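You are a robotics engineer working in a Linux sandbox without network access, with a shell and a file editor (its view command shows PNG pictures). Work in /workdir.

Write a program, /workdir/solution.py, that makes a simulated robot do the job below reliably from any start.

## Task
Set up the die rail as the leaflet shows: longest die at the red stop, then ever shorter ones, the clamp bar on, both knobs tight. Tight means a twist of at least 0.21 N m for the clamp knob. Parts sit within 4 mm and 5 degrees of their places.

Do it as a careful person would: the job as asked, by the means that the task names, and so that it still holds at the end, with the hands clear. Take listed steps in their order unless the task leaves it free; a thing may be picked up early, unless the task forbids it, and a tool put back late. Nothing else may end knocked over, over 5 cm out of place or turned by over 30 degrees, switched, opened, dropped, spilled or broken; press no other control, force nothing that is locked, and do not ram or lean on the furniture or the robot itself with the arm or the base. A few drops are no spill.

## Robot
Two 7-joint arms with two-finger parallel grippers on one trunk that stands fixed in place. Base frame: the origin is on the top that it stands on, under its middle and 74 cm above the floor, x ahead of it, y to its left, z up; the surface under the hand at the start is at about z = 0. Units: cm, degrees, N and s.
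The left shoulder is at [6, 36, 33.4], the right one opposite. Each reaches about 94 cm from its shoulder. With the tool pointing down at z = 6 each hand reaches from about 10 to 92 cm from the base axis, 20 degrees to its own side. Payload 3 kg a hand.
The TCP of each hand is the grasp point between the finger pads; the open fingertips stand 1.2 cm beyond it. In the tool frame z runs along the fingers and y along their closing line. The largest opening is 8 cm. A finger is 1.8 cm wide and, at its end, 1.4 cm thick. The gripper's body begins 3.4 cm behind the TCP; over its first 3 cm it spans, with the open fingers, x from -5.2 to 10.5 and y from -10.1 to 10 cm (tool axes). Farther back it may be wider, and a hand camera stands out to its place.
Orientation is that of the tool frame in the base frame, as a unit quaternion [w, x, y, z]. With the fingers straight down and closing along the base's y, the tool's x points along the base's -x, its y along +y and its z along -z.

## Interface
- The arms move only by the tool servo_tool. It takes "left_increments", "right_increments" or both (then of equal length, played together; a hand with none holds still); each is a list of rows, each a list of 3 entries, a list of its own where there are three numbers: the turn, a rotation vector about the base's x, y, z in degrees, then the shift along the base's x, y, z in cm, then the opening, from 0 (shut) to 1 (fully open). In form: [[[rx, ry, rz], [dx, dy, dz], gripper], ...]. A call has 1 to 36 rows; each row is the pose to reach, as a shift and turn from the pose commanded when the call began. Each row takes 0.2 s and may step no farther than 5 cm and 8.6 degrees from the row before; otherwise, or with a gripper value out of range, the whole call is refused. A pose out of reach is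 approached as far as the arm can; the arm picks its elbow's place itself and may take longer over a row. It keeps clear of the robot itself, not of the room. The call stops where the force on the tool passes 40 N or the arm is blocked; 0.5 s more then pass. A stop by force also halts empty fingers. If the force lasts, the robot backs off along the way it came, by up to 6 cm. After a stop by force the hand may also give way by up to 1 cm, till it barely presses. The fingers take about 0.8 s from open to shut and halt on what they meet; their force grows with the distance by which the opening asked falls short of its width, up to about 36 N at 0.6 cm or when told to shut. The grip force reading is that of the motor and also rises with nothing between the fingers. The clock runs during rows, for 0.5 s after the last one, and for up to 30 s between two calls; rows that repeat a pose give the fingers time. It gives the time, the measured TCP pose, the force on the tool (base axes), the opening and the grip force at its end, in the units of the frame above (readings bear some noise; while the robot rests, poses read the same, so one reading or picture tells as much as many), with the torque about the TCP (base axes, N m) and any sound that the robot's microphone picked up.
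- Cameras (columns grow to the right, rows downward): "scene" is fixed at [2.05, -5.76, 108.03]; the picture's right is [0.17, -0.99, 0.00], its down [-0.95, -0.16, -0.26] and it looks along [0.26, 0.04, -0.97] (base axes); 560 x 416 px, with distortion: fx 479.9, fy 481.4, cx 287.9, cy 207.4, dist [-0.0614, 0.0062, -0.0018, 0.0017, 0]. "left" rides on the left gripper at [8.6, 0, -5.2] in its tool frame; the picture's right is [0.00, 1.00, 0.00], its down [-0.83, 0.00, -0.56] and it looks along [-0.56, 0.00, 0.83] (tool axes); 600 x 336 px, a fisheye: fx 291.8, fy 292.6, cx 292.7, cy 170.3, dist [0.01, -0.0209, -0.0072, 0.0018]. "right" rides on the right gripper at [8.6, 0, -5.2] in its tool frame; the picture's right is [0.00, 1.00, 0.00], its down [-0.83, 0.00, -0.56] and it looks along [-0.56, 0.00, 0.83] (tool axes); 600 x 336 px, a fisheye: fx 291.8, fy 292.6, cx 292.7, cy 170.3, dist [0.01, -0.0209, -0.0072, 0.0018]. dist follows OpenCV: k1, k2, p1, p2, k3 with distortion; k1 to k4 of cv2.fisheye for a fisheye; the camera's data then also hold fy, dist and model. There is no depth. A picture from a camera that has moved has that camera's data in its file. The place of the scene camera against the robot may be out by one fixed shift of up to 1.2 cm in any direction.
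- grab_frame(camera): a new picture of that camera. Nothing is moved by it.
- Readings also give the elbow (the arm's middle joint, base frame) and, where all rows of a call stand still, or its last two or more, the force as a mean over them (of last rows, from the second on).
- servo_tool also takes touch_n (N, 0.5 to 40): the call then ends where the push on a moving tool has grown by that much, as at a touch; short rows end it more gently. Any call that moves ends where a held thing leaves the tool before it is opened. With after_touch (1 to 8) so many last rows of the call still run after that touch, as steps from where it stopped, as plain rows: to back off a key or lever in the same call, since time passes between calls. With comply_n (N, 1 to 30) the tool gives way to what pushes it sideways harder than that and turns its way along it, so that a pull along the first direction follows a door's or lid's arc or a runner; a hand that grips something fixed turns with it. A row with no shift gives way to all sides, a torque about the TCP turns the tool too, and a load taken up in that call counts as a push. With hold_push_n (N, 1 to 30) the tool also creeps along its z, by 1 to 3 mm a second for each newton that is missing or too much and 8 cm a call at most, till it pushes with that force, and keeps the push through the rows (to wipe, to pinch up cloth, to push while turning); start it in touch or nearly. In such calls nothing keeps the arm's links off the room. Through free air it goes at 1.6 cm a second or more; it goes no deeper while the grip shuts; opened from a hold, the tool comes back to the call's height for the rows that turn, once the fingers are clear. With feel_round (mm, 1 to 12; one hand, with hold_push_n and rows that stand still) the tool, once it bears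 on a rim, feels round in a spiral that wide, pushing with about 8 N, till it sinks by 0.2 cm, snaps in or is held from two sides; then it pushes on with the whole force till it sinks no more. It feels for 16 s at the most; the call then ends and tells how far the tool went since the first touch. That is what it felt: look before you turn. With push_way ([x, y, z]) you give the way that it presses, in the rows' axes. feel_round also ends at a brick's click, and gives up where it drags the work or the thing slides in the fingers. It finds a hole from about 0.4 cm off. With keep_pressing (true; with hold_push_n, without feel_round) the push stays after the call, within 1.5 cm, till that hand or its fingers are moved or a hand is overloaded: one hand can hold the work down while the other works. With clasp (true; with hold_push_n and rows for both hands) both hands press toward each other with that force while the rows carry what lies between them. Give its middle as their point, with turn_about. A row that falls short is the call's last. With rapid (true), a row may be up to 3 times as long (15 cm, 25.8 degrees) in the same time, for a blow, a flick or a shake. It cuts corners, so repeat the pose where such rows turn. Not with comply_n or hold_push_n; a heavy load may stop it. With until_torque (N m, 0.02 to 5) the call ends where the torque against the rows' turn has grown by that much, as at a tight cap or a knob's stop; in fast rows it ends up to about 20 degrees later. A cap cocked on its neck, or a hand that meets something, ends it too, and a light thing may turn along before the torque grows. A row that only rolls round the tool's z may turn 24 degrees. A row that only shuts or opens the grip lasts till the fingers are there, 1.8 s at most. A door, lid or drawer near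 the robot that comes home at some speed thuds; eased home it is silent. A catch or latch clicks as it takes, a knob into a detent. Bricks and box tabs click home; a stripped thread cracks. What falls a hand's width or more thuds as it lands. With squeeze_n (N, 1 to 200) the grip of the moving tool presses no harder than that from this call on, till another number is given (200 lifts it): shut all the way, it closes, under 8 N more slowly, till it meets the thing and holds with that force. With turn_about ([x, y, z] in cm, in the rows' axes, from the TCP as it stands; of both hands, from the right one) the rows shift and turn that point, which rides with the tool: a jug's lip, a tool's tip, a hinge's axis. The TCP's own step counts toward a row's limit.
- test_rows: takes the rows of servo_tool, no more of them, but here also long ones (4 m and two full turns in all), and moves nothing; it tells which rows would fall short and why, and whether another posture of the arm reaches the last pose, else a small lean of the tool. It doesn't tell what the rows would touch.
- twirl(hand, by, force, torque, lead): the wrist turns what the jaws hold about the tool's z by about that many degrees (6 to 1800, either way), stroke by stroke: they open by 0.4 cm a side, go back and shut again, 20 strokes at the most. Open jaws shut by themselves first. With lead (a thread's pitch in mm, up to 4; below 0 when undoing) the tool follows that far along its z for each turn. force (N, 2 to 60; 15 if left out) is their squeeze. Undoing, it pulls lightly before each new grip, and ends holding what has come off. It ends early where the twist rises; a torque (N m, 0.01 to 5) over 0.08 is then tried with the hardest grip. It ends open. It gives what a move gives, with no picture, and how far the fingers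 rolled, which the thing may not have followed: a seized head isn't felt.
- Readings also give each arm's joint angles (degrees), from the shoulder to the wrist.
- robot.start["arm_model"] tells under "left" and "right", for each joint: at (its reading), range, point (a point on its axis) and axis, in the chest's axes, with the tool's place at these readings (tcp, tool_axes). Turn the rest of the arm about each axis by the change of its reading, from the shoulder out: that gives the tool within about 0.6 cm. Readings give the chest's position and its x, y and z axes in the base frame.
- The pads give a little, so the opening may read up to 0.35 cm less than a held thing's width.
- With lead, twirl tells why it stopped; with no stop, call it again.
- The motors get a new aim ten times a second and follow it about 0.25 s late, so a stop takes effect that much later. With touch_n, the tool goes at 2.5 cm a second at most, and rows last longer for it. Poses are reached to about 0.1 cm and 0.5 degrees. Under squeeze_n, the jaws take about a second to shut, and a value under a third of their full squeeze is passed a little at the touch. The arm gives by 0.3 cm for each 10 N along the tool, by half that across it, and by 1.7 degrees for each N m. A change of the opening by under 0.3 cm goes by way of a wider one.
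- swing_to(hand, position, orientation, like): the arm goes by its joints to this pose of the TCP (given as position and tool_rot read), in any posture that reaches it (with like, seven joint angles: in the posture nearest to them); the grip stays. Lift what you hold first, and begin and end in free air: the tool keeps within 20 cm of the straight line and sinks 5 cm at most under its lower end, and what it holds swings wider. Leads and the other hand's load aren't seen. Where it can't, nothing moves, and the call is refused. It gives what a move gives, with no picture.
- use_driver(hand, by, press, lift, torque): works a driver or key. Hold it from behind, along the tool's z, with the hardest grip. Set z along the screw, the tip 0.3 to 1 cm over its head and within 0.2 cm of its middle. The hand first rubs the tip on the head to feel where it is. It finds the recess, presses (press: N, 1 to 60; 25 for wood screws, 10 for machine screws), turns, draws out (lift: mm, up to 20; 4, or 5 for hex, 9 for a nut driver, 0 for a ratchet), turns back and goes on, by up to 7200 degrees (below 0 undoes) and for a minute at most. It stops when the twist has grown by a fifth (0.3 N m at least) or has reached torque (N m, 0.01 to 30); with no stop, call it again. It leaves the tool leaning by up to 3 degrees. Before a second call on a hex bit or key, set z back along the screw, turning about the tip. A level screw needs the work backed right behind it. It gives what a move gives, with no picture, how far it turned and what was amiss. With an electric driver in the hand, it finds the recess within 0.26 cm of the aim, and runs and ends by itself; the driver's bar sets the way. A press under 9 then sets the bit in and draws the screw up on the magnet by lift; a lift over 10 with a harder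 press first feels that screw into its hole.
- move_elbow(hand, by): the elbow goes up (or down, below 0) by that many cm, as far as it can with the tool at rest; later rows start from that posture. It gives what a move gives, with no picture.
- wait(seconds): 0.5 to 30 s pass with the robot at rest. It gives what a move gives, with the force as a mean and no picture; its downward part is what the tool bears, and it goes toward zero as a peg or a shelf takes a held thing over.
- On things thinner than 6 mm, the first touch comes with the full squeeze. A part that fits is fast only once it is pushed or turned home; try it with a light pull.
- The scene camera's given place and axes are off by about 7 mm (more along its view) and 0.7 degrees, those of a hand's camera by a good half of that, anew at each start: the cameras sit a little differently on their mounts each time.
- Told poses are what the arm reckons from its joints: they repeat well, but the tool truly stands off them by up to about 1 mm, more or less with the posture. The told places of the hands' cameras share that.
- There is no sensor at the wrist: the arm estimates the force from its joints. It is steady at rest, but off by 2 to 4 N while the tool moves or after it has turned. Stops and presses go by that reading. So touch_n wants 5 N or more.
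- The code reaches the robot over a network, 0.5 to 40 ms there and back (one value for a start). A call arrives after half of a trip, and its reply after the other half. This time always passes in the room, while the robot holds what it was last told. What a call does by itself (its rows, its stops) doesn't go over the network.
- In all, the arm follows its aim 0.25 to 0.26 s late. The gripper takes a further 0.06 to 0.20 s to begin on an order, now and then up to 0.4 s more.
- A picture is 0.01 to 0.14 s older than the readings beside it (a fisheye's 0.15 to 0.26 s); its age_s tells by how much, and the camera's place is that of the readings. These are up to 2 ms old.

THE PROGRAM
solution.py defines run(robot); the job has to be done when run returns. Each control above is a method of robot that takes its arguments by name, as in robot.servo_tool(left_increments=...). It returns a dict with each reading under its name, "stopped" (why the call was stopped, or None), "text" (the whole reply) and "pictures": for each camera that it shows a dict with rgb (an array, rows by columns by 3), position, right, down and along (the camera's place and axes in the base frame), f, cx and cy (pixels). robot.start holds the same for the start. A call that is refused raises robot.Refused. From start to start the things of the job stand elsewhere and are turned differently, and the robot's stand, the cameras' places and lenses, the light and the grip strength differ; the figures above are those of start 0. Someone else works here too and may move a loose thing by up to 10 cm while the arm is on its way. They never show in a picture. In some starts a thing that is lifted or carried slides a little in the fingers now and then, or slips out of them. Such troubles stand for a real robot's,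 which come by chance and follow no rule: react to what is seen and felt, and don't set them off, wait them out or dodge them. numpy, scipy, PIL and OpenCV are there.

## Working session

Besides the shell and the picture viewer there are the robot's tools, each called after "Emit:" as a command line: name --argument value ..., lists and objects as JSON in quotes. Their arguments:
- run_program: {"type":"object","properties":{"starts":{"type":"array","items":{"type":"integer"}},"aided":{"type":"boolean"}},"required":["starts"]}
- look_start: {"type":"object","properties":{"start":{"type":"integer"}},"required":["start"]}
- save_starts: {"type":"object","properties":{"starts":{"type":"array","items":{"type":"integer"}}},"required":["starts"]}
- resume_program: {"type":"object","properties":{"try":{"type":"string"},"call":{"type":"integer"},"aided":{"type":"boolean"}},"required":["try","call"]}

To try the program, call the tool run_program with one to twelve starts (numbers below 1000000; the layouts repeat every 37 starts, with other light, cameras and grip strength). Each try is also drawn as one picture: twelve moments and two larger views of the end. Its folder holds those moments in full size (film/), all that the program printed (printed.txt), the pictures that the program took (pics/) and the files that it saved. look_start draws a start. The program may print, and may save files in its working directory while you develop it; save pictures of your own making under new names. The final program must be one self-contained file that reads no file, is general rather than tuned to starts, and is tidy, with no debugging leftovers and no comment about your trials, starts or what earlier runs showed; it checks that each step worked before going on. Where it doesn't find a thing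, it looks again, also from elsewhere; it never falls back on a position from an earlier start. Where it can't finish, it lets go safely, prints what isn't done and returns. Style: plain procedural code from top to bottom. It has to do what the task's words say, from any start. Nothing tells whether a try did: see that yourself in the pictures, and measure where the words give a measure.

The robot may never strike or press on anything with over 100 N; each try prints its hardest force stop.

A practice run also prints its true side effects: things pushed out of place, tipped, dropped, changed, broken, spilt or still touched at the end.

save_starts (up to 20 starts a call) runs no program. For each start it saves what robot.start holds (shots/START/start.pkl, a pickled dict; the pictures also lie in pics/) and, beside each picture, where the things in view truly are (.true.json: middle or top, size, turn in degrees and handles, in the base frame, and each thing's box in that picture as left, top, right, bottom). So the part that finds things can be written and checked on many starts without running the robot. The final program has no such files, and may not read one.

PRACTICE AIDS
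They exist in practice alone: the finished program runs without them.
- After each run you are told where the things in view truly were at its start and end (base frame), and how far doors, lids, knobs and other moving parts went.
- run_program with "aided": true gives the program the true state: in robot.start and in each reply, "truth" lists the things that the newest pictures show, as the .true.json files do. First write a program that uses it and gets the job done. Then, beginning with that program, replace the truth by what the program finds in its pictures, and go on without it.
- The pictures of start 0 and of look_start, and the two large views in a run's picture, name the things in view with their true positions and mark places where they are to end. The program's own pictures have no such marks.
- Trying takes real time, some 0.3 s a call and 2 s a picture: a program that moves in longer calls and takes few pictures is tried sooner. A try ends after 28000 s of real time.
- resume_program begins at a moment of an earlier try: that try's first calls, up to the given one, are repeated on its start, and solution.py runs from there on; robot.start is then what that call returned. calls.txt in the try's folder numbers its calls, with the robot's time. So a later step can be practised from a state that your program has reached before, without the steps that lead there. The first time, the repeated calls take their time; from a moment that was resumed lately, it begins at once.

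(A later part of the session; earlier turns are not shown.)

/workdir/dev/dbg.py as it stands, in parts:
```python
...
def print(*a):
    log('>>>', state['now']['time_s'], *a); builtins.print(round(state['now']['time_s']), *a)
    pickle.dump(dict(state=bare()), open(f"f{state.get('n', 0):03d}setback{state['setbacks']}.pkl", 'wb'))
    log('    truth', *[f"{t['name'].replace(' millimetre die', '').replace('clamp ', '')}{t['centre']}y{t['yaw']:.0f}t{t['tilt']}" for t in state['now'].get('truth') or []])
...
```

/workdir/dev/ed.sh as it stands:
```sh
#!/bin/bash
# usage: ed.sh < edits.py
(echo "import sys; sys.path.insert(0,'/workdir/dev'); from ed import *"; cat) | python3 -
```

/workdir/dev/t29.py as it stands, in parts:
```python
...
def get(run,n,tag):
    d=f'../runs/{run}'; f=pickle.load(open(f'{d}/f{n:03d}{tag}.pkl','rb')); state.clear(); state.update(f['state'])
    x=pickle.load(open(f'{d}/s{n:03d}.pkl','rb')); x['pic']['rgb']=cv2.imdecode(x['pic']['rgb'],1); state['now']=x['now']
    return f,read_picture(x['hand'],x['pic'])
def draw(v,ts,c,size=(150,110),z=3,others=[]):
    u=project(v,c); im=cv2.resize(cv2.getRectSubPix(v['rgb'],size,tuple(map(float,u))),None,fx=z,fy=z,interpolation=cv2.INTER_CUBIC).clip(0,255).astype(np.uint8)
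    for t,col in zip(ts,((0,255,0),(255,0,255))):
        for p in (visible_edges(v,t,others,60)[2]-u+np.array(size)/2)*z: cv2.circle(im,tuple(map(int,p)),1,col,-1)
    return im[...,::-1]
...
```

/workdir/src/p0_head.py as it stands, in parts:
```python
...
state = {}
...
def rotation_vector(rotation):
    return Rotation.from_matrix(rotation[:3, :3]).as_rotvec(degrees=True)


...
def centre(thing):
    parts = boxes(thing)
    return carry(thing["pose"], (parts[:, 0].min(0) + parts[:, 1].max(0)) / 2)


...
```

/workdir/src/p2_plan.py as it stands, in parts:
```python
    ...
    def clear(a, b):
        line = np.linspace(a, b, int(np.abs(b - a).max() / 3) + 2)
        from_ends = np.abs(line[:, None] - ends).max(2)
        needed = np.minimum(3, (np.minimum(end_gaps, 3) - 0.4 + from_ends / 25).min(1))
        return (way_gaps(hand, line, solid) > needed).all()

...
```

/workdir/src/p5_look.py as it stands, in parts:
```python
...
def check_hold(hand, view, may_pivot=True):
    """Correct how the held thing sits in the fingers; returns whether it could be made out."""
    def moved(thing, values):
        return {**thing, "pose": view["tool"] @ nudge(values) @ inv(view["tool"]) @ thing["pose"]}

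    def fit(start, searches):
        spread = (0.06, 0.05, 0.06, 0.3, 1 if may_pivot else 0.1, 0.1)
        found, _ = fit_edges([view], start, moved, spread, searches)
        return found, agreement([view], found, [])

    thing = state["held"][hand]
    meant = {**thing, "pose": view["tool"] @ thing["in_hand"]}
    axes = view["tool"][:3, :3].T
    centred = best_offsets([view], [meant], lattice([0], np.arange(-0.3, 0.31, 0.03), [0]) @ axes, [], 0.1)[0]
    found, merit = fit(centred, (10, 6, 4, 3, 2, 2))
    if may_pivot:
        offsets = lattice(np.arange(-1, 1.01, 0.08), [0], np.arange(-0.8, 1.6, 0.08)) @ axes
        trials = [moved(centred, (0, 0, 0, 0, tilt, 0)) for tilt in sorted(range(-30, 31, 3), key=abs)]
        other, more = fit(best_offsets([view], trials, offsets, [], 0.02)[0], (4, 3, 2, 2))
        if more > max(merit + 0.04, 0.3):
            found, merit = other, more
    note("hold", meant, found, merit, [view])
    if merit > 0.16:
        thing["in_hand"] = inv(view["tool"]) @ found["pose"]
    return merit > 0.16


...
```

Emit:
run_program --starts '[77,82,92,105,93,84]' --aided true

```text
start 77: the program ran to its end; ended at 1121 s after 508 calls; force stops 0; side effects: none; picture: runs/026_start77/film.png
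truly, at the start (base frame, cm): seventy millimetre die middle [43.2, 23.3, 2.6], turned -4.0 degrees; fifty millimetre die middle [44.3, -28.0, 2.6], turned 111.0 degrees; forty millimetre die middle [15.7, 11.3, 2.6], turned 108.0 degrees; thirty millimetre die middle [21.9, -30.7, 2.6], turned -34.0 degrees; twenty five millimetre die middle [49.9, -14.1, 2.6], turned 151.0 degrees; twenty millimetre die middle [26.4, 31.5, 2.6], turned 14.0 degrees; fifteen millimetre die middle [52.9, -39.1, 2.6], turned 20.0 degrees; clamp bar middle [26.0, -4.1, 0.5], turned -90.0 degrees; clamp knob middle [50.0, 8.6, 1.2], turned -167.0 degrees; clamp knob middle [42.9, -7.1, 1.2], turned 97.0 degrees; die leaflet middle [66.0, -5.0, 13.3], turned -85.0 degrees; die holder middle [35.0, -33.5, 1.1], turned -90.0 degrees; die holder middle [35.0, 33.5, 1.1], turned -90.0 degrees
truly, at the end (base frame, cm): seventy millimetre die middle [34.0, 9.1, 4.4], turned -90.0 degrees; fifty millimetre die middle [34.0, 3.1, 4.4], turned -90.0 degrees; forty millimetre die middle [34.0, -1.4, 4.4], turned 90.0 degrees; thirty millimetre die middle [34.0, -4.9, 4.4], turned -90.0 degrees; twenty five millimetre die middle [34.0, -7.6, 4.4], turned -90.0 degrees; twenty millimetre die middle [34.0, -9.9, 4.4], turned 90.0 degrees; fifteen millimetre die middle [34.0, -11.7, 4.4], turned 90.0 degrees; clamp bar middle [31.5, 0.0, 4.3], turned 90.0 degrees; clamp knob middle [31.6, 16.5, 6.0], turned 72.0 degrees; clamp knob middle [31.6, -16.5, 6.0], turned -150.0 degrees
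223 Trying again: the fingers missed the 40 mm die.
1121 The die rail is set up.

start 82: the program ran to its end; ended at 1141 s after 509 calls; force stops 0; side effects: none; picture: runs/026_start82/film.png
truly, at the start (base frame, cm): seventy millimetre die middle [30.0, 39.5, 3.6], turned -90.0 degrees; fifty millimetre die middle [40.2, -25.0, 3.6], turned -78.0 degrees; forty millimetre die middle [38.1, 31.0, 2.6], turned 127.0 degrees; thirty millimetre die middle [20.9, -48.4, 2.6], turned -65.0 degrees; twenty five millimetre die middle [30.7, -18.4, 2.6], turned 138.0 degrees; fifteen millimetre die middle [20.1, -23.9, 2.6], turned 44.0 degrees; clamp bar middle [11.6, 2.4, 0.5], turned 98.0 degrees; clamp knob middle [39.7, 18.0, 1.2], turned -146.0 degrees; clamp knob middle [35.3, -11.1, 1.2], turned -156.0 degrees; die leaflet middle [61.4, 13.3, 13.3], turned -87.0 degrees; die holder middle [30.0, 38.5, 1.1], turned -90.0 degrees; die holder middle [40.8, -27.5, 1.1], turned -78.0 degrees
truly, at the end (base frame, cm): seventy millimetre die middle [29.0, 14.1, 4.4], turned 90.0 degrees; fifty millimetre die middle [29.0, 8.1, 4.4], turned -90.0 degrees; forty millimetre die middle [29.0, 3.6, 4.4], turned 90.0 degrees; thirty millimetre die middle [29.0, 0.1, 4.4], turned -90.0 degrees; twenty five millimetre die middle [29.0, -2.6, 4.4], turned 90.0 degrees; twenty millimetre die middle [29.0, -4.9, 4.4], turned -90.0 degrees; fifteen millimetre die middle [29.0, -6.7, 4.4], turned -90.0 degrees; clamp bar middle [26.5, 5.0, 4.3], turned 90.0 degrees; clamp knob middle [26.6, 21.5, 6.0], turned 23.0 degrees; clamp knob middle [26.6, -11.5, 6.0], turned 75.0 degrees
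1141 The die rail is set up.

start 92: the program ran to its end; ended at 1127 s after 493 calls; force stops 0; side effects: none; picture: runs/026_start92/film.png
truly, at the start (base frame, cm): seventy millimetre die middle [17.7, 23.7, 2.6], turned 12.0 degrees; fifty millimetre die middle [42.7, -16.0, 2.6], turned 71.0 degrees; forty millimetre die middle [26.4, 32.6, 2.6], turned 157.0 degrees; thirty millimetre die middle [47.2, -41.1, 2.6], turned -80.0 degrees; twenty five millimetre die middle [26.6, -14.5, 2.6], turned 80.0 degrees; twenty millimetre die middle [26.9, 54.9, 2.6], turned 76.0 degrees; fifteen millimetre die middle [25.0, -29.1, 2.6], turned -57.0 degrees; clamp bar middle [25.4, 7.5, 0.5], turned -90.0 degrees; clamp knob middle [41.3, 7.1, 1.2], turned 133.0 degrees; clamp knob middle [45.8, -4.1, 1.2], turned -75.0 degrees; die leaflet middle [64.2, 4.7, 13.3], turned -88.0 degrees; die holder middle [35.0, 33.5, 1.1], turned -90.0 degrees; die holder middle [35.0, -33.5, 1.1], turned -90.0 degrees
truly, at the end (base frame, cm): seventy millimetre die middle [34.0, 9.1, 4.4], turned -90.0 degrees; fifty millimetre die middle [34.0, 3.1, 4.4], turned 90.0 degrees; forty millimetre die middle [34.0, -1.4, 4.4], turned -90.0 degrees; thirty millimetre die middle [34.0, -4.9, 4.4], turned -90.0 degrees; twenty five millimetre die middle [34.0, -7.6, 4.4], turned 90.0 degrees; twenty millimetre die middle [34.0, -9.9, 4.4], turned -90.0 degrees; fifteen millimetre die middle [34.0, -11.7, 4.4], turned -90.0 degrees; clamp bar middle [31.5, 0.0, 4.3], turned -90.0 degrees; clamp knob middle [31.6, 16.5, 6.0], turned -176.0 degrees; clamp knob middle [31.6, -16.5, 6.0], turned 156.0 degrees
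496 Trying again: the fingers had no room to take the bar.
1127 The die rail is set up.

start 105: the program ran to its end; ended at 1191 s after 577 calls; force stops 0; side effects: none; picture: runs/026_start105/film.png
truly, at the start (base frame, cm): seventy millimetre die middle [21.5, 30.6, 2.6], turned -98.0 degrees; fifty millimetre die middle [21.3, -25.5, 2.6], turned 13.0 degrees; forty millimetre die middle [41.2, 28.7, 2.6], turned -8.0 degrees; thirty millimetre die middle [27.1, -42.3, 2.6], turned -109.0 degrees; twenty five millimetre die middle [24.9, -6.6, 2.6], turned 24.0 degrees; twenty millimetre die middle [19.2, 43.4, 2.6], turned 109.0 degrees; fifteen millimetre die middle [28.7, -26.5, 2.6], turned -15.0 degrees; clamp bar middle [12.3, 1.8, 0.5], turned -99.0 degrees; clamp knob middle [46.3, 12.8, 1.2], turned 53.0 degrees; clamp knob middle [41.5, 2.4, 1.2], turned 62.0 degrees; die leaflet middle [65.1, -5.9, 13.3], turned -86.0 degrees; die holder middle [35.0, 33.5, 1.1], turned -90.0 degrees; die holder middle [35.0, -33.5, 1.1], turned -90.0 degrees
truly, at the end (base frame, cm): seventy millimetre die middle [34.0, 9.1, 4.4], turned -90.0 degrees; fifty millimetre die middle [34.0, 3.1, 4.4], turned -90.0 degrees; forty millimetre die middle [34.0, -1.4, 4.4], turned 90.0 degrees; thirty millimetre die middle [34.0, -4.9, 4.4], turned 90.0 degrees; twenty five millimetre die middle [34.0, -7.6, 4.4], turned 90.0 degrees; twenty millimetre die middle [34.0, -9.9, 4.4], turned -90.0 degrees; fifteen millimetre die middle [34.0, -11.7, 4.4], turned 90.0 degrees; clamp bar middle [31.6, 0.0, 4.3], turned -90.0 degrees; clamp knob middle [31.6, 16.5, 6.0], turned -16.0 degrees; clamp knob middle [31.6, -16.5, 6.0], turned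 -156.0 degrees
206 Trying again: the 70 mm die does not go into the slot.
1191 The die rail is set up.

start 93: the program ran to its end; ended at 1203 s after 548 calls; force stops 0; side effects: none; picture: runs/026_start93/film.png
truly, at the start (base frame, cm): seventy millimetre die middle [19.4, 10.7, 2.6], turned -94.0 degrees; fifty millimetre die middle [48.2, -50.6, 2.6], turned -31.0 degrees; forty millimetre die middle [28.4, 9.7, 2.6], turned -23.0 degrees; thirty millimetre die middle [52.1, -62.6, 2.6], turned 6.0 degrees; twenty five millimetre die middle [49.1, -37.9, 2.6], turned -88.0 degrees; twenty millimetre die middle [41.2, 26.9, 2.6], turned -139.0 degrees; fifteen millimetre die middle [20.5, -43.5, 2.6], turned -46.0 degrees; clamp bar middle [20.2, -17.8, 0.5], turned 99.0 degrees; clamp knob middle [44.1, -4.9, 1.2], turned -26.0 degrees; clamp knob middle [41.3, -14.1, 1.2], turned 149.0 degrees; die leaflet middle [64.7, -22.9, 13.3], turned -94.0 degrees; die holder middle [35.0, -53.5, 1.1], turned -90.0 degrees; die holder middle [35.0, 13.5, 1.1], turned -90.0 degrees
truly, at the end (base frame, cm): seventy millimetre die middle [34.0, -10.9, 4.4], turned 90.0 degrees; fifty millimetre die middle [34.0, -16.9, 4.4], turned 90.0 degrees; forty millimetre die middle [34.0, -21.4, 4.4], turned -90.0 degrees; thirty millimetre die middle [34.0, -24.9, 4.4], turned 90.0 degrees; twenty five millimetre die middle [34.0, -27.6, 4.4], turned 90.0 degrees; twenty millimetre die middle [34.0, -30.0, 4.4], turned 90.0 degrees; fifteen millimetre die middle [34.0, -31.7, 4.4], turned -90.0 degrees; clamp bar middle [31.5, -20.0, 4.3], turned 90.0 degrees; clamp knob middle [31.6, -3.5, 6.0], turned 137.0 degrees; clamp knob middle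 [31.6, -36.5, 6.0], turned -71.0 degrees
165 Trying again: the hand met something above the 70 mm die.
1203 The die rail is set up.

start 84: the program ran to its end; ended at 1071 s after 497 calls; force stops 0; side effects: none; picture: runs/026_start84/film.png
truly, at the start (base frame, cm): seventy millimetre die middle [23.4, 30.6, 2.6], turned -39.0 degrees; fifty millimetre die middle [26.9, -27.0, 2.6], turned -57.0 degrees; forty millimetre die middle [44.8, 21.1, 2.6], turned -134.0 degrees; twenty five millimetre die middle [42.9, -23.3, 2.6], turned 119.0 degrees; twenty millimetre die middle [42.5, 37.7, 2.6], turned 129.0 degrees; fifteen millimetre die middle [41.7, -42.1, 2.6], turned -164.0 degrees; clamp bar middle [19.6, 0.1, 0.5], turned 87.0 degrees; clamp knob middle [44.4, 9.3, 1.2], turned -121.0 degrees; clamp knob middle [43.3, -3.1, 1.2], turned 20.0 degrees; die leaflet middle [64.9, -5.6, 13.3], turned -96.0 degrees; die holder middle [35.0, -33.5, 1.1], turned -90.0 degrees; die holder middle [35.0, 33.5, 1.1], turned -90.0 degrees
truly, at the end (base frame, cm): seventy millimetre die middle [34.0, 9.1, 4.4], turned 90.0 degrees; fifty millimetre die middle [34.0, 3.1, 4.4], turned 90.0 degrees; forty millimetre die middle [34.0, -1.4, 4.4], turned -90.0 degrees; thirty millimetre die middle [34.0, -4.9, 4.4], turned -90.0 degrees; twenty five millimetre die middle [34.0, -7.6, 4.4], turned -90.0 degrees; twenty millimetre die middle [34.0, -9.9, 4.4], turned 90.0 degrees; fifteen millimetre die middle [34.0, -11.7, 4.4], turned -90.0 degrees; clamp bar middle [31.6, 0.0, 4.3], turned 90.0 degrees; clamp knob middle [31.6, 16.5, 6.0], turned -72.0 degrees; clamp knob middle [31.6, -16.5, 6.0], turned 159.0 degrees
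607 Trying again: the fingers missed the knob.
1071 The die rail is set up.
```

```bash
cd /workdir && n=$(grep -n '>>>' runs/026_start105/log.txt | head -1 | cut -d: -f1); sed -n "$((n-52)),$((n+30))p" runs/026_start105/log.txt | cut -c1-230
```

```text
   . servo_tool 138.5  r [21.77, 30.63, 5.67] F[0.2, 0.3, -5.9] M[-0.02, 0.12, -0.02] w7.01 J[32, 65, 52, 89, -34, 52, -84] 
   . servo_tool 140.0  r [21.72, 30.62, 15.22] F[0.6, -0.9, -4.9] M[0.17, 0.05, -0.04] w7.01 J[28, 57, 58, 90, -30, 59, -83] 
   . swing_to 141.9  r [36.16, 12.56, 14.29] F[0.2, -0.5, -4.9] M[0.22, 0.14, 0.01] w7.01 J[23, 33, 37, 107, -16, 64, -129] 
   . swing_to 143.7  r [45.07, -9.02, 21.21] F[1.3, 0.9, -6.2] M[-0.07, 0.19, -0.07] w7.01 J[18, 8, 16, 125, -1, 67, -175] 
   . swing_to 144.6  r [45.06, -8.95, 15.2] F[-0.7, -0.6, -4.0] M[0.06, -0.13, 0.1] w7.01 J[24, 14, 11, 127, -2, 59, -174] 
hold s20 70 mm die moved [-0.03  0.04  0.03] [ 0.2 -1.1 -0. ] merit 0.79 at [44.97 -9.07 13.57] 119.9 | err [ 0.07 -0.07 -0.03] -60.0 0
   . servo_tool 147.2  r [45.14, -8.91, 10.26] F[0.7, -0.1, -4.7] M[0.0, 0.16, -0.13] w7.01 J[24, 20, 11, 128, -3, 52, -174] 
   . servo_tool 150.1 {'touch_n': 10} r [45.0, -8.93, 5.23] F[-0.2, 0.3, -5.1] M[0.02, 0.04, 0.22] w7.01 J[24, 26, 10, 127, -5, 46, -172] 
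   . servo_tool 152.6 {'touch_n': 7} r [45.05, -8.92, 4.22] F[-1.9, 0.8, -2.8] M[-0.06, -0.22, 0.07] w7.01 J[24, 28, 10, 127, -5, 45, -172] stopped in row 10 (right hand): the force on the tool change
   . servo_tool 153.9 {'touch_n': 7} r [45.01, -8.95, 4.23] F[0.9, -0.5, -2.7] M[0.04, 0.1, -0.09] w7.01 J[24, 28, 10, 127, -5, 45, -172] stopped in row 4 (right hand): TOUCH
   . servo_tool 155.2  r [45.01, -8.95, 4.23] F[0.7, 0.2, 0.4] M[-0.07, 0.02, -0.09] w7.99 J[24, 28, 10, 127, -5, 45, -172] 
   . servo_tool 156.7  r [45.02, -8.85, 7.25] F[0.8, -0.7, -0.6] M[0.1, 0.08, -0.29] w7.99 J[23, 24, 11, 128, -4, 48, -172] 
   . servo_tool 158.1  r [45.01, -8.93, 12.42] F[1.0, 0.3, 0.3] M[0.01, 0.09, -0.25] w7.99 J[22, 17, 13, 128, -3, 54, -174] 
PLAN 70 mm die right w 1.6 open 4.2 at [-0.   0.   4.2] lean 0 0 costs 0.1 0.1 goal
   . servo_tool 159.9  r [45.02, -8.93, 12.4] F[1.3, 0.4, 0.2] M[-0.04, 0.14, -0.22] w4.2 J[22, 17, 13, 128, -3, 54, -174] 
   . swing_to 161.7  r [45.14, -8.81, 13.73] F[2.8, -0.3, 0.2] M[0.09, 0.3, -0.21] w4.2 J[18, 11, 17, 135, -3, 43, -128] 
   . swing_to 163.5  r [45.01, -8.99, 15.19] F[1.3, -0.5, 0.5] M[0.09, 0.14, -0.2] w4.2 J[13, 6, 21, 142, -4, 32, -82] 
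locate s21 70 mm die moved [0.06 0.03 0.  ] [0.  0.  0.2] merit 0.75 at [45.06 -8.97  2.6 ] 120.2 | err [ 0.16 -0.07  0.  ] -60.0 0
LENGTH 7.0 6.95
   . servo_tool 165.8  r [45.04, -8.97, 10.74] F[1.5, -0.2, 0.1] M[0.18, 0.1, -0.18] w4.2 J[14, 13, 20, 142, -9, 26, -79] 
   . servo_tool 169.4 {'touch_n': 9} r [45.08, -8.96, 4.16] F[-0.3, -1.1, 0.6] M[-0.01, -0.07, 0.02] w4.2 J[17, 24, 14, 140, -20, 18, -71] 
   . servo_tool 170.7  r [45.07, -8.96, 4.16] F[-0.4, -0.9, 0.1] M[-0.13, -0.05, -0.02] w1.58 J[17, 24, 14, 140, -20, 18, -71] 
   . servo_tool 172.0  r [45.15, -8.96, 5.81] F[1.6, 1.3, -0.5] M[-0.1, -0.04, -0.06] w1.58 J[16, 21, 16, 141, -18, 20, -72] 
   . servo_tool 173.5  r [45.08, -8.99, 15.04] F[1.3, 0.1, -5.4] M[-0.07, 0.15, -0.12] w1.58 J[10, 6, 24, 142, -6, 32, -81] 
   . swing_to 175.6  r [33.93, 9.14, 15.17] F[-0.1, 0.1, -4.9] M[0.0, -0.04, 0.04] w1.58 J[43, 14, 15, 131, -6, 36, -28] 
hold s22 70 mm die moved [ 0.08  0.26 -0.01] [0.7 1.  0. ] merit 0.27 at [33.67  9.05 13.66] 90.5 | err [-0.23 -0.15  1.66] -90.0 0
rail s22 rail moved [0.17 0.   0.  ] [ 0.  0. -0.] merit 0.91 at [3.302e+01 1.000e-02 2.800e+00] 0.3
   . servo_tool 178.2  r [34.3, 8.64, 11.89] F[0.3, -0.2, -4.5] M[0.01, 0.05, -0.1] w1.58 J[42, 18, 15, 132, -6, 31, -28] 
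   . servo_tool 180.2 {'touch_n': 9} r [34.4, 8.72, 8.97] F[0.3, 0.3, -6.6] M[-0.13, 0.12, 0.21] w1.58 J[43, 22, 14, 132, -8, 27, -27] 
hold s23 70 mm die moved [ 0.11  0.25 -0.02] [-0.4  1.8 -0. ] merit 0.21 at [33.88  8.54  7.46] 90.2 | err [-0.42 -0.26  1.66] -90.0 1
rail s23 rail moved [0.18 0.01 0.  ] [0. 0. 0.] merit 0.87 at [3.303e+01 2.000e-02 2.800e+00] 0.3
   . servo_tool 183.0 {'touch_n': 12} r [34.46, 8.76, 8.86] F[0.5, 0.9, -1.8] M[-0.01, 0.1, -0.11] w1.58 J[42, 22, 14, 132, -8, 26, -28] stopped in row 3 (right hand): TOUCH
   . servo_tool 184.1 {'touch_n': 7} r [34.44, 8.72, 8.85] F[-1.1, -0.6, -1.9] M[-0.18, -0.01, -0.02] w1.58 J[42, 22, 14, 132, -8, 26, -28] stopped in row 3 (right hand): TOUCH
   . servo_tool 185.4  r [34.4, 8.7, 15.16] F[-1.9, -1.4, -3.0] M[-0.03, -0.15, -0.06] w1.58 J[40, 13, 17, 133, -4, 33, -31] 
hold s24 70 mm die moved [ 0.04 -0.16  0.03] [-0.1  1.1  0.1] merit 0.26 at [34.05  8.54 13.59] 90.3 | err [-0.35 -0.26  1.69] -90.0 1
rail s24 rail moved [0.17 0.   0.  ] [ 0.  0. -0.] merit 0.86 at [3.302e+01 1.000e-02 2.800e+00] 0.3
   . servo_tool 188.1  r [34.47, 8.7, 11.99] F[-1.2, 0.0, -4.5] M[-0.09, -0.14, 0.05] w1.58 J[40, 17, 17, 134, -5, 27, -30] 
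   . servo_tool 190.2 {'touch_n': 9} r [34.44, 8.69, 8.99] F[-0.2, -0.7, -4.2] M[0.15, -0.03, -0.06] w1.58 J[41, 21, 15, 133, -7, 23, -29] 
hold s25 70 mm die moved [ 0.08  0.17 -0.02] [ 0.2  0.5 -0. ] merit 0.25 at [33.91  8.48  7.46] 90.3 | err [-0.49 -0.32  1.76] -90.0 2
rail s25 rail moved [0.19 0.   0.  ] [ 0.  0. -0.] merit 0.83 at [3.304e+01 1.000e-02 2.800e+00] 0.3
   . servo_tool 192.9 {'touch_n': 12} r [34.44, 8.77, 8.9] F[0.2, -1.9, -3.3] M[0.06, 0.03, 0.04] w1.58 J[41, 22, 15, 133, -8, 23, -28] stopped in row 3 (right hand): TOUCH
   . servo_tool 194.1 {'touch_n': 7} r [34.44, 8.75, 8.88] F[-1.1, 0.2, -2.1] M[-0.18, -0.01, 0.01] w1.58 J[41, 22, 15, 133, -8, 22, -28] stopped in row 3 (right hand): TOUCH
   . servo_tool 195.4  r [34.46, 8.76, 15.15] F[-1.0, -0.9, -3.0] M[0.03, -0.14, 0.01] w1.58 J[38, 13, 19, 134, -3, 30, -32] 
hold s26 70 mm die moved [ 0.04 -0.16  0.  ] [0.1 0.8 0. ] merit 0.2 at [34.1   8.53 13.58] 90.5 | err [-0.3  -0.27  1.68] -89.0 1
rail s26 rail moved [0.16 0.   0.  ] [ 0.  0. -0.] merit 0.86 at [3.301e+01 1.000e-02 2.800e+00] 0.3
   . servo_tool 198.2  r [34.45, 8.73, 12.01] F[-1.3, -0.4, -4.7] M[-0.05, -0.22, -0.01] w1.58 J[38, 17, 18, 134, -5, 25, -31] 
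   . servo_tool 200.3 {'touch_n': 9} r [34.46, 8.8, 8.93] F[1.0, 0.9, -3.5] M[-0.07, 0.3, -0.03] w1.58 J[40, 22, 16, 134, -7, 21, -29] 
hold s27 70 mm die moved [ 0.01  0.34 -0.09] [-0.   0.5 -0. ] merit 0.27 at [33.74  8.56  7.47] 90.0 | err [-0.66 -0.34  1.77] -90.0 1
rail s27 rail moved [0.19 0.01 0.  ] [ 0.  0. -0.] merit 0.86 at [3.304e+01 2.000e-02 2.800e+00] 0.3
   . servo_tool 203.1 {'touch_n': 12} r [34.47, 8.86, 8.88] F[0.1, 0.6, -4.0] M[-0.08, 0.11, 0.06] w1.58 J[39, 22, 16, 134, -7, 21, -30] stopped in row 3 (right hand): TOUCH
   . servo_tool 204.1 {'touch_n': 7} r [34.49, 8.87, 8.88] F[-0.3, -0.2, -2.2] M[-0.01, -0.05, 0.03] w1.58 J[39, 22, 17, 134, -7, 21, -30] stopped in row 3 (right hand): TOUCH
   . servo_tool 205.5  r [34.42, 8.77, 15.05] F[0.5, 0.4, -3.3] M[-0.05, -0.1, -0.04] w1.58 J[36, 13, 20, 134, -2, 29, -33] 
>>> 205.5 Trying again: the 70 mm die does not go into the slot.
    truth seventy[34.3, 8.9, 11.8]y-89t1 fifty[21.3, -25.5, 2.6]y13t0 forty[41.2, 28.7, 2.6]y-8t0 thirty[27.1, -42.3, 2.6]y-109t0 twenty five[24.9, -6.6, 2.6]y24t0 twenty[19.2, 43.4, 2.6]y109t0 fifteen[28.7, -26.5, 2.6]y-15t0 bar[
   . wait 207.0 {'seconds': 1} 
   . swing_to 209.0  r [45.02, -12.04, 15.21] F[-1.4, 0.8, -4.0] M[0.02, -0.18, 0.02] w1.58 J[-2, 4, 33, 146, -4, 31, -55] 
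hold s28 70 mm die moved [ 0.07  0.01 -0.08] [ 0.   0.4 -0.1] merit 0.19 at [ 44.31 -12.42  13.84] 89.8 | err [-0.69 -0.22  1.94] -90.0 5
   . servo_tool 211.7  r [45.69, -11.69, 10.02] F[0.7, 0.0, -3.4] M[0.05, -0.17, -0.05] w1.58 J[-5, 14, 34, 146, -7, 20, -56] 
   . servo_tool 214.5 {'touch_n': 10} r [45.76, -11.71, 5.87] F[-2.7, -1.7, -3.3] M[0.16, -0.22, -0.06] w1.58 J[1, 22, 26, 144, -15, 15, -51] stopped in row 11 (right hand): the force on the tool change
   . servo_tool 215.5 {'touch_n': 10} r [45.74, -11.7, 5.87] F[0.6, -0.9, -3.0] M[0.09, 0.1, -0.06] w1.58 J[0, 22, 26, 144, -15, 15, -51] stopped in row 2 (right hand): TOUCH
   . servo_tool 216.7 {'touch_n': 7} r [45.74, -11.7, 5.87] F[0.7, -0.2, -2.8] M[-0.05, 0.1, 0.03] w1.58 J[0, 22, 26, 144, -15, 15, -51] stopped in row 3 (right hand): TOUCH
   . servo_tool 217.8  r [45.74, -11.7, 5.87] F[1.7, 0.2, 0.4] M[-0.05, 0.19, 0.04] w3.19 J[0, 22, 26, 144, -15, 15, -51] 
   . servo_tool 219.3  r [45.7, -11.79, 8.8] F[2.2, 2.1, 0.3] M[-0.15, 0.33, -0.04] w3.19 J[-4, 17, 32, 145, -10, 18, -55] 
   . servo_tool 220.5  r [45.74, -11.69, 12.36] F[1.3, 0.1, 0.5] M[0.06, 0.19, -0.02] w3.19 J[-8, 10, 37, 146, -2, 24, -60] 
   . swing_to 222.1  r [56.31, -30.1, 35.28] F[2.8, 2.4, 1.4] M[-0.14, 0.46, -0.09] w3.19 J[-11, -9, 18, 126, -1, 62, -37] 
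   . swing_to 223.7  r [42.56, -45.8, 61.67] F[2.2, 2.3, 0.0] M[-0.11, 0.59, -0.09] w3.19 J[-14, -28, 0, 105, 0, 100, -14] 
   . swing_to 226.1  l [44.66, 18.21, 47.86] F[-1.0, 0.7, 0.6] M[-0.25, -0.19, 0.01] w7.99 J[16, -21, 4, 118, 10, 88, 16] 
   . swing_to 227.8  l [25.64, -1.88, 33.97] F[0.6, 0.1, 0.0] M[0.06, -0.07, -0.19] w7.99 J[48, -14, 7, 132, 20, 76, 47] 
   . swing_to 230.7  l [42.71, 15.23, 32.3] F[0.2, 0.7, -0.7] M[-0.11, -0.22, -0.05] w7.99 J[13, 5, 9, 114, 15, 102, 20] 
   . swing_to 234.5  l [31.1, 37.17, 33.75] F[0.6, 0.0, -0.6] M[-0.11, -0.25, -0.17] w7.99 J[0, -38, -2, 151, -2, 92, -1] 
   . swing_to 237.5  l [43.27, 50.0, 32.26] F[0.4, 0.9, 0.9] M[-0.17, -0.46, -0.02] w7.99 J[-18, 2, 3, 117, -10, 104, -13] 
   . swing_to 240.1  l [26.52, 63.29, 33.76] F[-0.1, 0.0, 0.4] M[0.06, -0.19, -0.18] w7.99 J[-39, -26, -5, 143, -18, 82, -37] 
   . swing_to 243.1  l [42.58, 45.77, 61.62] F[-0.1, -0.3, 0.3] M[-0.14, 0.14, -0.03] w7.99 J[-14, -28, 0, 105, 0, 100, -15] 
   . swing_to 245.3  r [46.3, -19.33, 48.01] F[0.6, 1.4, 2.3] M[-0.26, 0.32, 0.12] w3.19 J[13, -19, 5, 116, 9, 89, 14] 
   . swing_to 246.8  r [29.72, 2.27, 33.95] F[1.2, 1.4, 2.8] M[-0.18, 0.29, 0.13] w3.19 J[40, -9, 11, 126, 19, 78, 44] 
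   . swing_to 250.1  r [40.39, -21.87, 32.27] F[1.1, 2.1, 5.0] M[-0.23, 0.03, 0.23] w3.19 J[23, -2, -7, 123, 11, 102, 14] 
   . swing_to 253.0  r [28.83, -32.35, 33.8] F[1.8, 3.2, 3.7] M[-0.21, 0.53, 0.17] w3.19 J[4, -43, 2, 154, 4, 93, 5] 
   . swing_to 256.4  r [48.05, -53.35, 32.26] F[0.3, 2.0, 4.9] M[-0.11, 0.11, 0.19] w3.19 J[-11, 12, -6, 105, -11, 106, -16] 
   . swing_to 260.0  r [24.11, -67.01, 33.77] F[1.5, 2.2, 3.2] M[-0.1, 0.45, 0.21] w3.19 J[-45, -24, -4, 142, -20, 80, -42] 
there s30 40 mm die moved [0. 0. 0.] [0. 0. 0.] merit 0.57 at [41.1  28.74  2.6 ] -8.5 | err [-0.1   0.04  0.  ] -8.0 0
there s34 70 mm die moved [0. 0. 0.] [0. 0. 0.] merit 0.3 at [ 44.89 -12.14   2.6 ] 88.7 | err [-0.71 -0.54  0.  ] -90.0 0
there s36 50 mm die moved [0. 0. 0.] [0. 0. 0.] merit 0.57 at [ 21.39 -25.6    2.6 ] 13.2 | err [ 0.09 -0.1   0.  ] 13.0 0
there s29 25 mm die moved [0. 0. 0.] [0. 0. 0.] merit 0.46 at [24.9  -6.61  2.6 ] 23.1 | err [-0.   -0.01  0.  ] 24.0 0
```

```bash
cd /workdir && n=$(grep -n '>>>' runs/026_start93/log.txt | head -1 | cut -d: -f1); sed -n "$((n-14)),$((n+2))p" runs/026_start93/log.txt | cut -c1-250; echo; n=$(grep -n '>>>' runs/026_start92/log.txt | head -1 | cut -d: -f1); sed -n "$((n-26)),$((n+2))p" runs/026_start92/log.txt | cut -c1-250
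```

```text
   15 mm die 1.0  [ 20.51 -43.54   2.6 ] -45.9 
   20 mm die 1.0  [41.18 26.86  2.6 ] -139.5 
   30 mm die 1.0  [ 52.17 -62.56   2.6 ] 6.0 
PLAN 70 mm die right w 1.6 open 4.2 at [0.1 0.  4.2] lean 10 10 costs 0.2 0.1 goal
   . swing_to 151.0  l [55.26, 28.45, 42.07] F[3.4, 2.9, -0.6] M[-0.62, 0.34, -0.05] w8.0 J[4, -7, 4, 113, 0, 81, -92] 
   . swing_to 153.7  l [42.56, 45.84, 61.66] F[1.5, -2.1, 0.6] M[0.25, 0.11, 0.09] w8.0 J[-15, -28, 0, 105, 0, 100, -15] 
   . servo_tool 155.0  r [42.58, -45.8, 61.62] F[1.0, 0.5, 1.4] M[-0.09, 0.11, 0.03] w4.2 J[-15, -28, 0, 105, 0, 100, -15] 
   . swing_to 156.8  r [49.72, -12.09, 39.07] F[2.4, -1.1, 1.5] M[0.3, 0.17, 0.17] w4.2 J[23, -9, 7, 119, -3, 73, -11] 
   . swing_to 158.7  r [19.39, 10.73, 15.14] F[3.6, -1.5, 1.0] M[0.47, 0.48, 0.01] w4.2 J[57, 11, 17, 133, -7, 47, -6] 
locate s19 70 mm die moved [-0.06 -0.03  0.  ] [ 0.   0.  -0.3] merit 0.64 at [19.36 10.63  2.6 ] 85.7 | err [-0.04 -0.07  0.  ] -94.0 0
LENGTH 7.0 6.96
   . servo_tool 161.2  r [19.38, 10.69, 10.71] F[2.6, -0.4, 1.9] M[0.22, 0.41, 0.02] w4.2 J[61, 17, 13, 133, -9, 41, -5] 
   . servo_tool 163.9 {'touch_n': 9} r [19.3, 10.7, 6.55] F[0.8, -0.1, 2.1] M[0.07, 0.2, 0.08] w4.2 J[62, 23, 12, 132, -12, 36, -3] stopped in row 11 (right hand): the force on the tool change
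   . servo_tool 164.9 {'touch_n': 9} r [19.28, 10.7, 6.55] F[-1.4, -0.8, 0.9] M[0.0, 0.02, 0.05] w4.2 J[62, 23, 12, 132, -12, 36, -3] stopped in row 2 (right hand): TOUCH
>>> 164.9 Trying again: the hand met something above the 70 mm die.
    truth seventy[15.6, 14.4, 2.6]y-96t0 fifty[48.2, -50.6, 2.6]y-31t0 forty[28.4, 9.7, 2.6]y-23t0 thirty[52.1, -62.6, 2.6]y6t0 twenty five[49.1, -37.9, 2.6]y-88t0 twenty[41.2, 26.9, 2.6]y-139t0 fifteen[20.5, -43.5, 2.6]y-46t0 bar[20.2, -17.8, 0.5]y9
   . wait 166.4 {'seconds': 1} 

rail s48 rail moved [-0.01  0.06  0.  ] [ 0.  0. -0.] merit 0.79 at [32.9   0.05  2.8 ] -0.1
seated s48 30 mm die moved [-0.01 -0.02 -0.  ] [0. 0. 0.] merit 0.59 at [33.99 -4.81  4.4 ] 89.9 | err [-0.01  0.09 -0.  ] -90.0 0
rail s48 rail moved [-0.01  0.06  0.  ] [ 0.  0. -0.] merit 0.79 at [32.9   0.05  2.8 ] -0.1
seated s48 25 mm die moved [-0.   -0.03  0.02] [0. 0. 0.] merit 0.67 at [33.99 -7.57  4.42] 89.9 | err [-0.01  0.03  0.02] 90.0 0
rail s48 rail moved [-0.01  0.06  0.  ] [ 0.  0. -0.] merit 0.79 at [32.9   0.05  2.8 ] -0.1
seated s48 20 mm die moved [-0.02 -0.03 -0.01] [0. 0. 0.] merit 0.6 at [33.97 -9.82  4.39] 89.9 | err [-0.03  0.08 -0.01] -90.0 0
rail s48 rail moved [-0.01  0.06  0.  ] [ 0.  0. -0.] merit 0.79 at [32.9   0.05  2.8 ] -0.1
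seated s48 15 mm die moved [-0.02 -0.13 -0.01] [0. 0. 0.] merit 0.69 at [ 33.97 -11.67   4.39] 89.9 | err [-0.03  0.03 -0.01] -90.0 0
SLIDE bar right [-3.  0.  0.] 0.4
   . servo_tool 445.1  r [31.05, -8.09, 17.17] F[0.4, -3.0, 1.1] M[0.2, 0.14, 0.0] w0.0 J[40, -12, 8, 160, 3, 32, 26] 
   . swing_to 447.1  r [25.43, 7.53, 13.18] F[1.6, -4.3, -1.1] M[0.45, -0.01, -0.19] w0.0 J[16, 13, 48, 142, -20, 31, 80] 
locate s49 bar moved [ 0.04 -0.04  0.  ] [ 0.   0.  -0.1] merit 0.94 at [25.43  7.52  0.5 ] -179.7 | err [0.03 0.02 0.  ] -90.0 0
   . servo_tool 449.5  r [25.4, 7.49, 8.67] F[0.7, -3.4, -0.2] M[0.29, 0.1, 0.01] w0.0 J[22, 21, 39, 140, -30, 26, 87] 
   . servo_tool 452.8 {'touch_n': 9} r [25.41, 7.54, 2.24] F[0.6, -0.9, 2.5] M[0.22, 0.12, -0.01] w0.0 J[33, 31, 27, 137, -42, 20, 96] 
   . servo_tool 455.9 {'hold_push_n': 7, 'push_way': [0, 0, -1]} r [22.6, 7.58, 2.24] F[4.4, 0.5, 7.3] M[0.29, 0.25, -0.15] w0.0 J[36, 30, 26, 139, -43, 19, 101] 
   . servo_tool 458.2  r [22.47, 7.64, 11.99] F[0.1, -1.3, 1.6] M[0.13, -0.01, -0.28] w0.0 J[22, 14, 45, 144, -20, 28, 84] 
SLIDE bar right [-3.  0.  0.] 0.6
   . servo_tool 478.1  r [22.47, 7.63, 11.99] F[0.7, -0.4, -0.2] M[0.05, 0.02, -0.26] w0.0 J[22, 14, 45, 144, -20, 28, 84] 
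   . swing_to 480.7  r [22.54, 7.58, 12.28] F[-2.1, 2.2, -0.9] M[-0.3, -0.16, 0.02] w0.0 J[25, 12, 42, 144, -17, 29, 7] 
   . swing_to 483.2  r [22.58, 7.56, 12.72] F[-2.2, 5.3, -0.1] M[-0.48, -0.22, -0.17] w0.0 J[29, 11, 39, 144, -14, 29, -71] 
   . swing_to 485.7  r [22.62, 7.59, 13.18] F[-2.0, 3.9, -1.1] M[-0.44, -0.28, -0.21] w0.0 J[31, 10, 37, 144, -12, 29, -148] 
locate s50 bar moved [ 0.06 -0.02  0.  ] [ 0.   0.  -1.4] merit 0.77 at [22.66  7.56  0.5 ] 178.9 | err [-0.14  0.06  0.  ] -92.0 0
   . servo_tool 488.0  r [22.68, 7.53, 8.7] F[-1.3, 6.2, 1.3] M[-0.67, 0.0, 0.05] w0.0 J[35, 17, 31, 143, -23, 23, -138] 
   . servo_tool 491.5 {'touch_n': 9} r [22.64, 7.57, 2.24] F[-1.1, -2.2, 0.2] M[0.21, -0.33, 0.03] w0.0 J[42, 28, 21, 140, -34, 17, -129] 
   . servo_tool 494.6 {'hold_push_n': 7, 'push_way': [0, 0, -1]} r [19.82, 7.72, 2.24] F[0.1, -2.3, 8.8] M[0.24, -0.34, -0.15] w0.0 J[46, 27, 20, 141, -36, 16, -125] 
   . servo_tool 496.1  r [19.59, 7.59, 11.85] F[-1.1, -2.7, -2.1] M[0.26, -0.26, -0.22] w0.0 J[31, 11, 39, 145, -16, 27, -140] 
>>> 496.1 Trying again: the fingers had no room to take the bar.
    truth seventy[34.0, 9.1, 4.4]y-90t0 fifty[34.0, 3.1, 4.4]y90t0 forty[34.0, -1.4, 4.4]y-90t0 thirty[34.0, -4.9, 4.4]y-90t0 twenty five[34.0, -7.6, 4.4]y90t0 twenty[34.0, -9.9, 4.4]y-90t0 fifteen[34.0, -11.7, 4.4]y-90t0 bar[19.9, 7.6, 0.5]y-91t0 kn
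   . wait 497.6 {'seconds': 1} 
```

```bash
cd /workdir/dev && cat t32.py t29.py al.py common.py
```

```text
from t29 import *
import al
R=[]
al.note=lambda tag,*a: R.append((tag,a))
for fn in sorted(glob.glob('../runs/025_start*/f*hold.pkl'))[int(sys.argv[1])::2]:
    run=fn.split('/')[2]; n=int(fn.split('/')[3][1:4]); f,v=get(run,n,'hold'); h=v['hand']; th=state['held'][h]
    th['in_hand']=inv(v['tool'])@f['thing']['pose']; R.clear()
    check_hold(h,v,not(state['held']['left'] and state['held']['right'])); m,fd,mer,_=R[0][1]
    d=(centre(fd)-centre(f['found']))@v['tool'][:3,:3]; a=rotation_vector(fd['pose']@inv(f['found']['pose']))
    if norm(d)>0.08 or norm(a)>1.5 or mer<0.35: print(run,n,name(th),'new-old',d,a,'new-meant',(centre(fd)-centre(m))@v['tool'][:3,:3],round(mer,2))
    if th['kind']=='die':
        R.clear(); rail_seen(v); r,fd,sh,_=R[0][1]
        if sh<0.7: print(run,n,'rail',centre(fd)-centre(r),round(sh,2))
from al import *
def get(run,n,tag):
    d=f'../runs/{run}'; f=pickle.load(open(f'{d}/f{n:03d}{tag}.pkl','rb')); state.clear(); state.update(f['state'])
    x=pickle.load(open(f'{d}/s{n:03d}.pkl','rb')); x['pic']['rgb']=cv2.imdecode(x['pic']['rgb'],1); state['now']=x['now']
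    return f,read_picture(x['hand'],x['pic'])
def draw(v,ts,c,size=(150,110),z=3,others=[]):
    u=project(v,c); im=cv2.resize(cv2.getRectSubPix(v['rgb'],size,tuple(map(float,u))),None,fx=z,fy=z,interpolation=cv2.INTER_CUBIC).clip(0,255).astype(np.uint8)
    for t,col in zip(ts,((0,255,0),(255,0,255))):
        for p in (visible_edges(v,t,others,60)[2]-u+np.array(size)/2)*z: cv2.circle(im,tuple(map(int,p)),1,col,-1)
    return im[...,::-1]
if __name__=='__main__':
    ims=[]
    for run,n in (('025_start37',63),('025_start42',41),('025_start44',45)):
        f,v=get(run,n,'hold'); c=centre(f['thing'])
        ims.append(np.hstack([draw(v,[],c,(200,150),2.5),draw(v,[f['thing']],c,(200,150),2.5)]))
    cv2.imwrite('v.png',np.vstack(ims))
from common import *
exec(parts('p0_head.py','p1_arm.py','p2_plan.py','p3_see.py','p4_find.py','p4x_fallen.py','p5_look.py','p6_choose.py','p7_carry.py','p8_job.py'))
np.set_printoptions(precision=2,suppress=True,linewidth=200)
def note(*a): pass
import pickle,glob,json,sys,time
def parts(*names): return ''.join(open('/workdir/src/'+n).read() for n in names)
def snaps(d):
    import cv2
    out=[]
    for f in sorted(glob.glob(d+'/s[0-9]*.pkl')):
        s=pickle.load(open(f,'rb')); s['pic']['rgb']=cv2.imdecode(s['pic']['rgb'],1); s['file']=f; out.append(s)
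    return out
LEN={'seventy':7,'fifty':5,'forty':4,'thirty':3,'twenty five':2.5,'twenty':2,'fifteen':1.5}
def truth(ss):
    out={}
    for s in ss:
        for t in s['now'].get('truth',[]) or []:
            t=t if isinstance(t,dict) else None
            if t: out[(t['name'],tuple(t['centre']))]=t
    return list(out.values())
```

```bash
cd /workdir/dev && export OMP_NUM_THREADS=1 OPENBLAS_NUM_THREADS=1 && ./ed.sh <<'E'
sub('p5_look.py', "np.arange(-0.8, 1.6, 0.08)", "np.arange(-0.8, 2.3, 0.08)")
E
cat > t35.py <<'E'
from t29 import *
import al
R=[]
al.note=lambda tag,*a: R.append((tag,a))
ims=[]
for n in range(22,29):
    f,v=get('026_start105',n,'hold'); h=v['hand']; th=state['held'][h]
    if n==22: ih=inv(v['tool'])@f['thing']['pose']
    th['in_hand']=ih.copy(); R.clear()
    t=time.time()
    check_hold(h,v); m,fd,mer,_=R[0][1]
    T=[t for t in state['now']['truth'] if t['name'].startswith('seventy')][0]
    print(n,(centre(fd)-centre(m))@v['tool'][:3,:3],rotation_vector(fd['pose']@inv(m['pose'])),round(mer,2),centre(fd)-T['centre'],time.time()-t)
    if n in(22,23): ims.append(np.hstack([draw(v,[],centre(m),(260,200),2),draw(v,[fd,f['found']],centre(m),(260,200),2)]))
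cv2.imwrite('v.png',np.vstack(ims))
E
python3 t35.py
grep -h '^hold' ../runs/026_start*/log.txt | awk '{for(i=1;i<=NF;i++) if($i=="merit") print $(i+1)}' | sort -n | head -30 | tr '\n' ' '
```

```text
22 [ 0.08  0.26 -0.01] [-1.03 -0.73 -0.03] 0.27 [-0.23 -0.15  1.66] 0.3264458179473877
23 [-0.01 -0.05  1.69] [ 0.75 -0.16  0.08] 0.6 [ 0.12 -0.04 -0.07] 0.3174722194671631
24 [ 0.04 -0.09  1.7 ] [-1.03 -1.18  0.06] 0.69 [ 0.08  0.   -0.01] 0.32277441024780273
25 [ 0.1  -0.12  1.72] [-0.95 -1.31  0.01] 0.66 [0.14 0.   0.03] 0.3240058422088623
26 [ 0.17 -0.04  1.75] [-3.48 -0.54  0.1 ] 0.7 [ 0.09  0.05 -0.08] 0.3178281784057617
27 [ 0.13 -0.08  1.77] [-3.56 -0.52  0.14] 0.65 [ 0.11  0.06 -0.1 ] 0.3218100070953369
28 [ 0.22 -0.04  1.68] [-4.14  0.24  0.17] 0.71 [ 0.06 -0.02  0.06] 0.3158755302429199
0.19 0.2 0.21 0.25 0.26 0.27 0.27 0.34 0.37 0.37 0.41 0.42 0.42 0.44 0.44 0.46 0.46 0.46 0.47 0.47 0.47 0.47 0.48 0.48 0.48 0.49 0.5 0.51 0.51 0.52 
```

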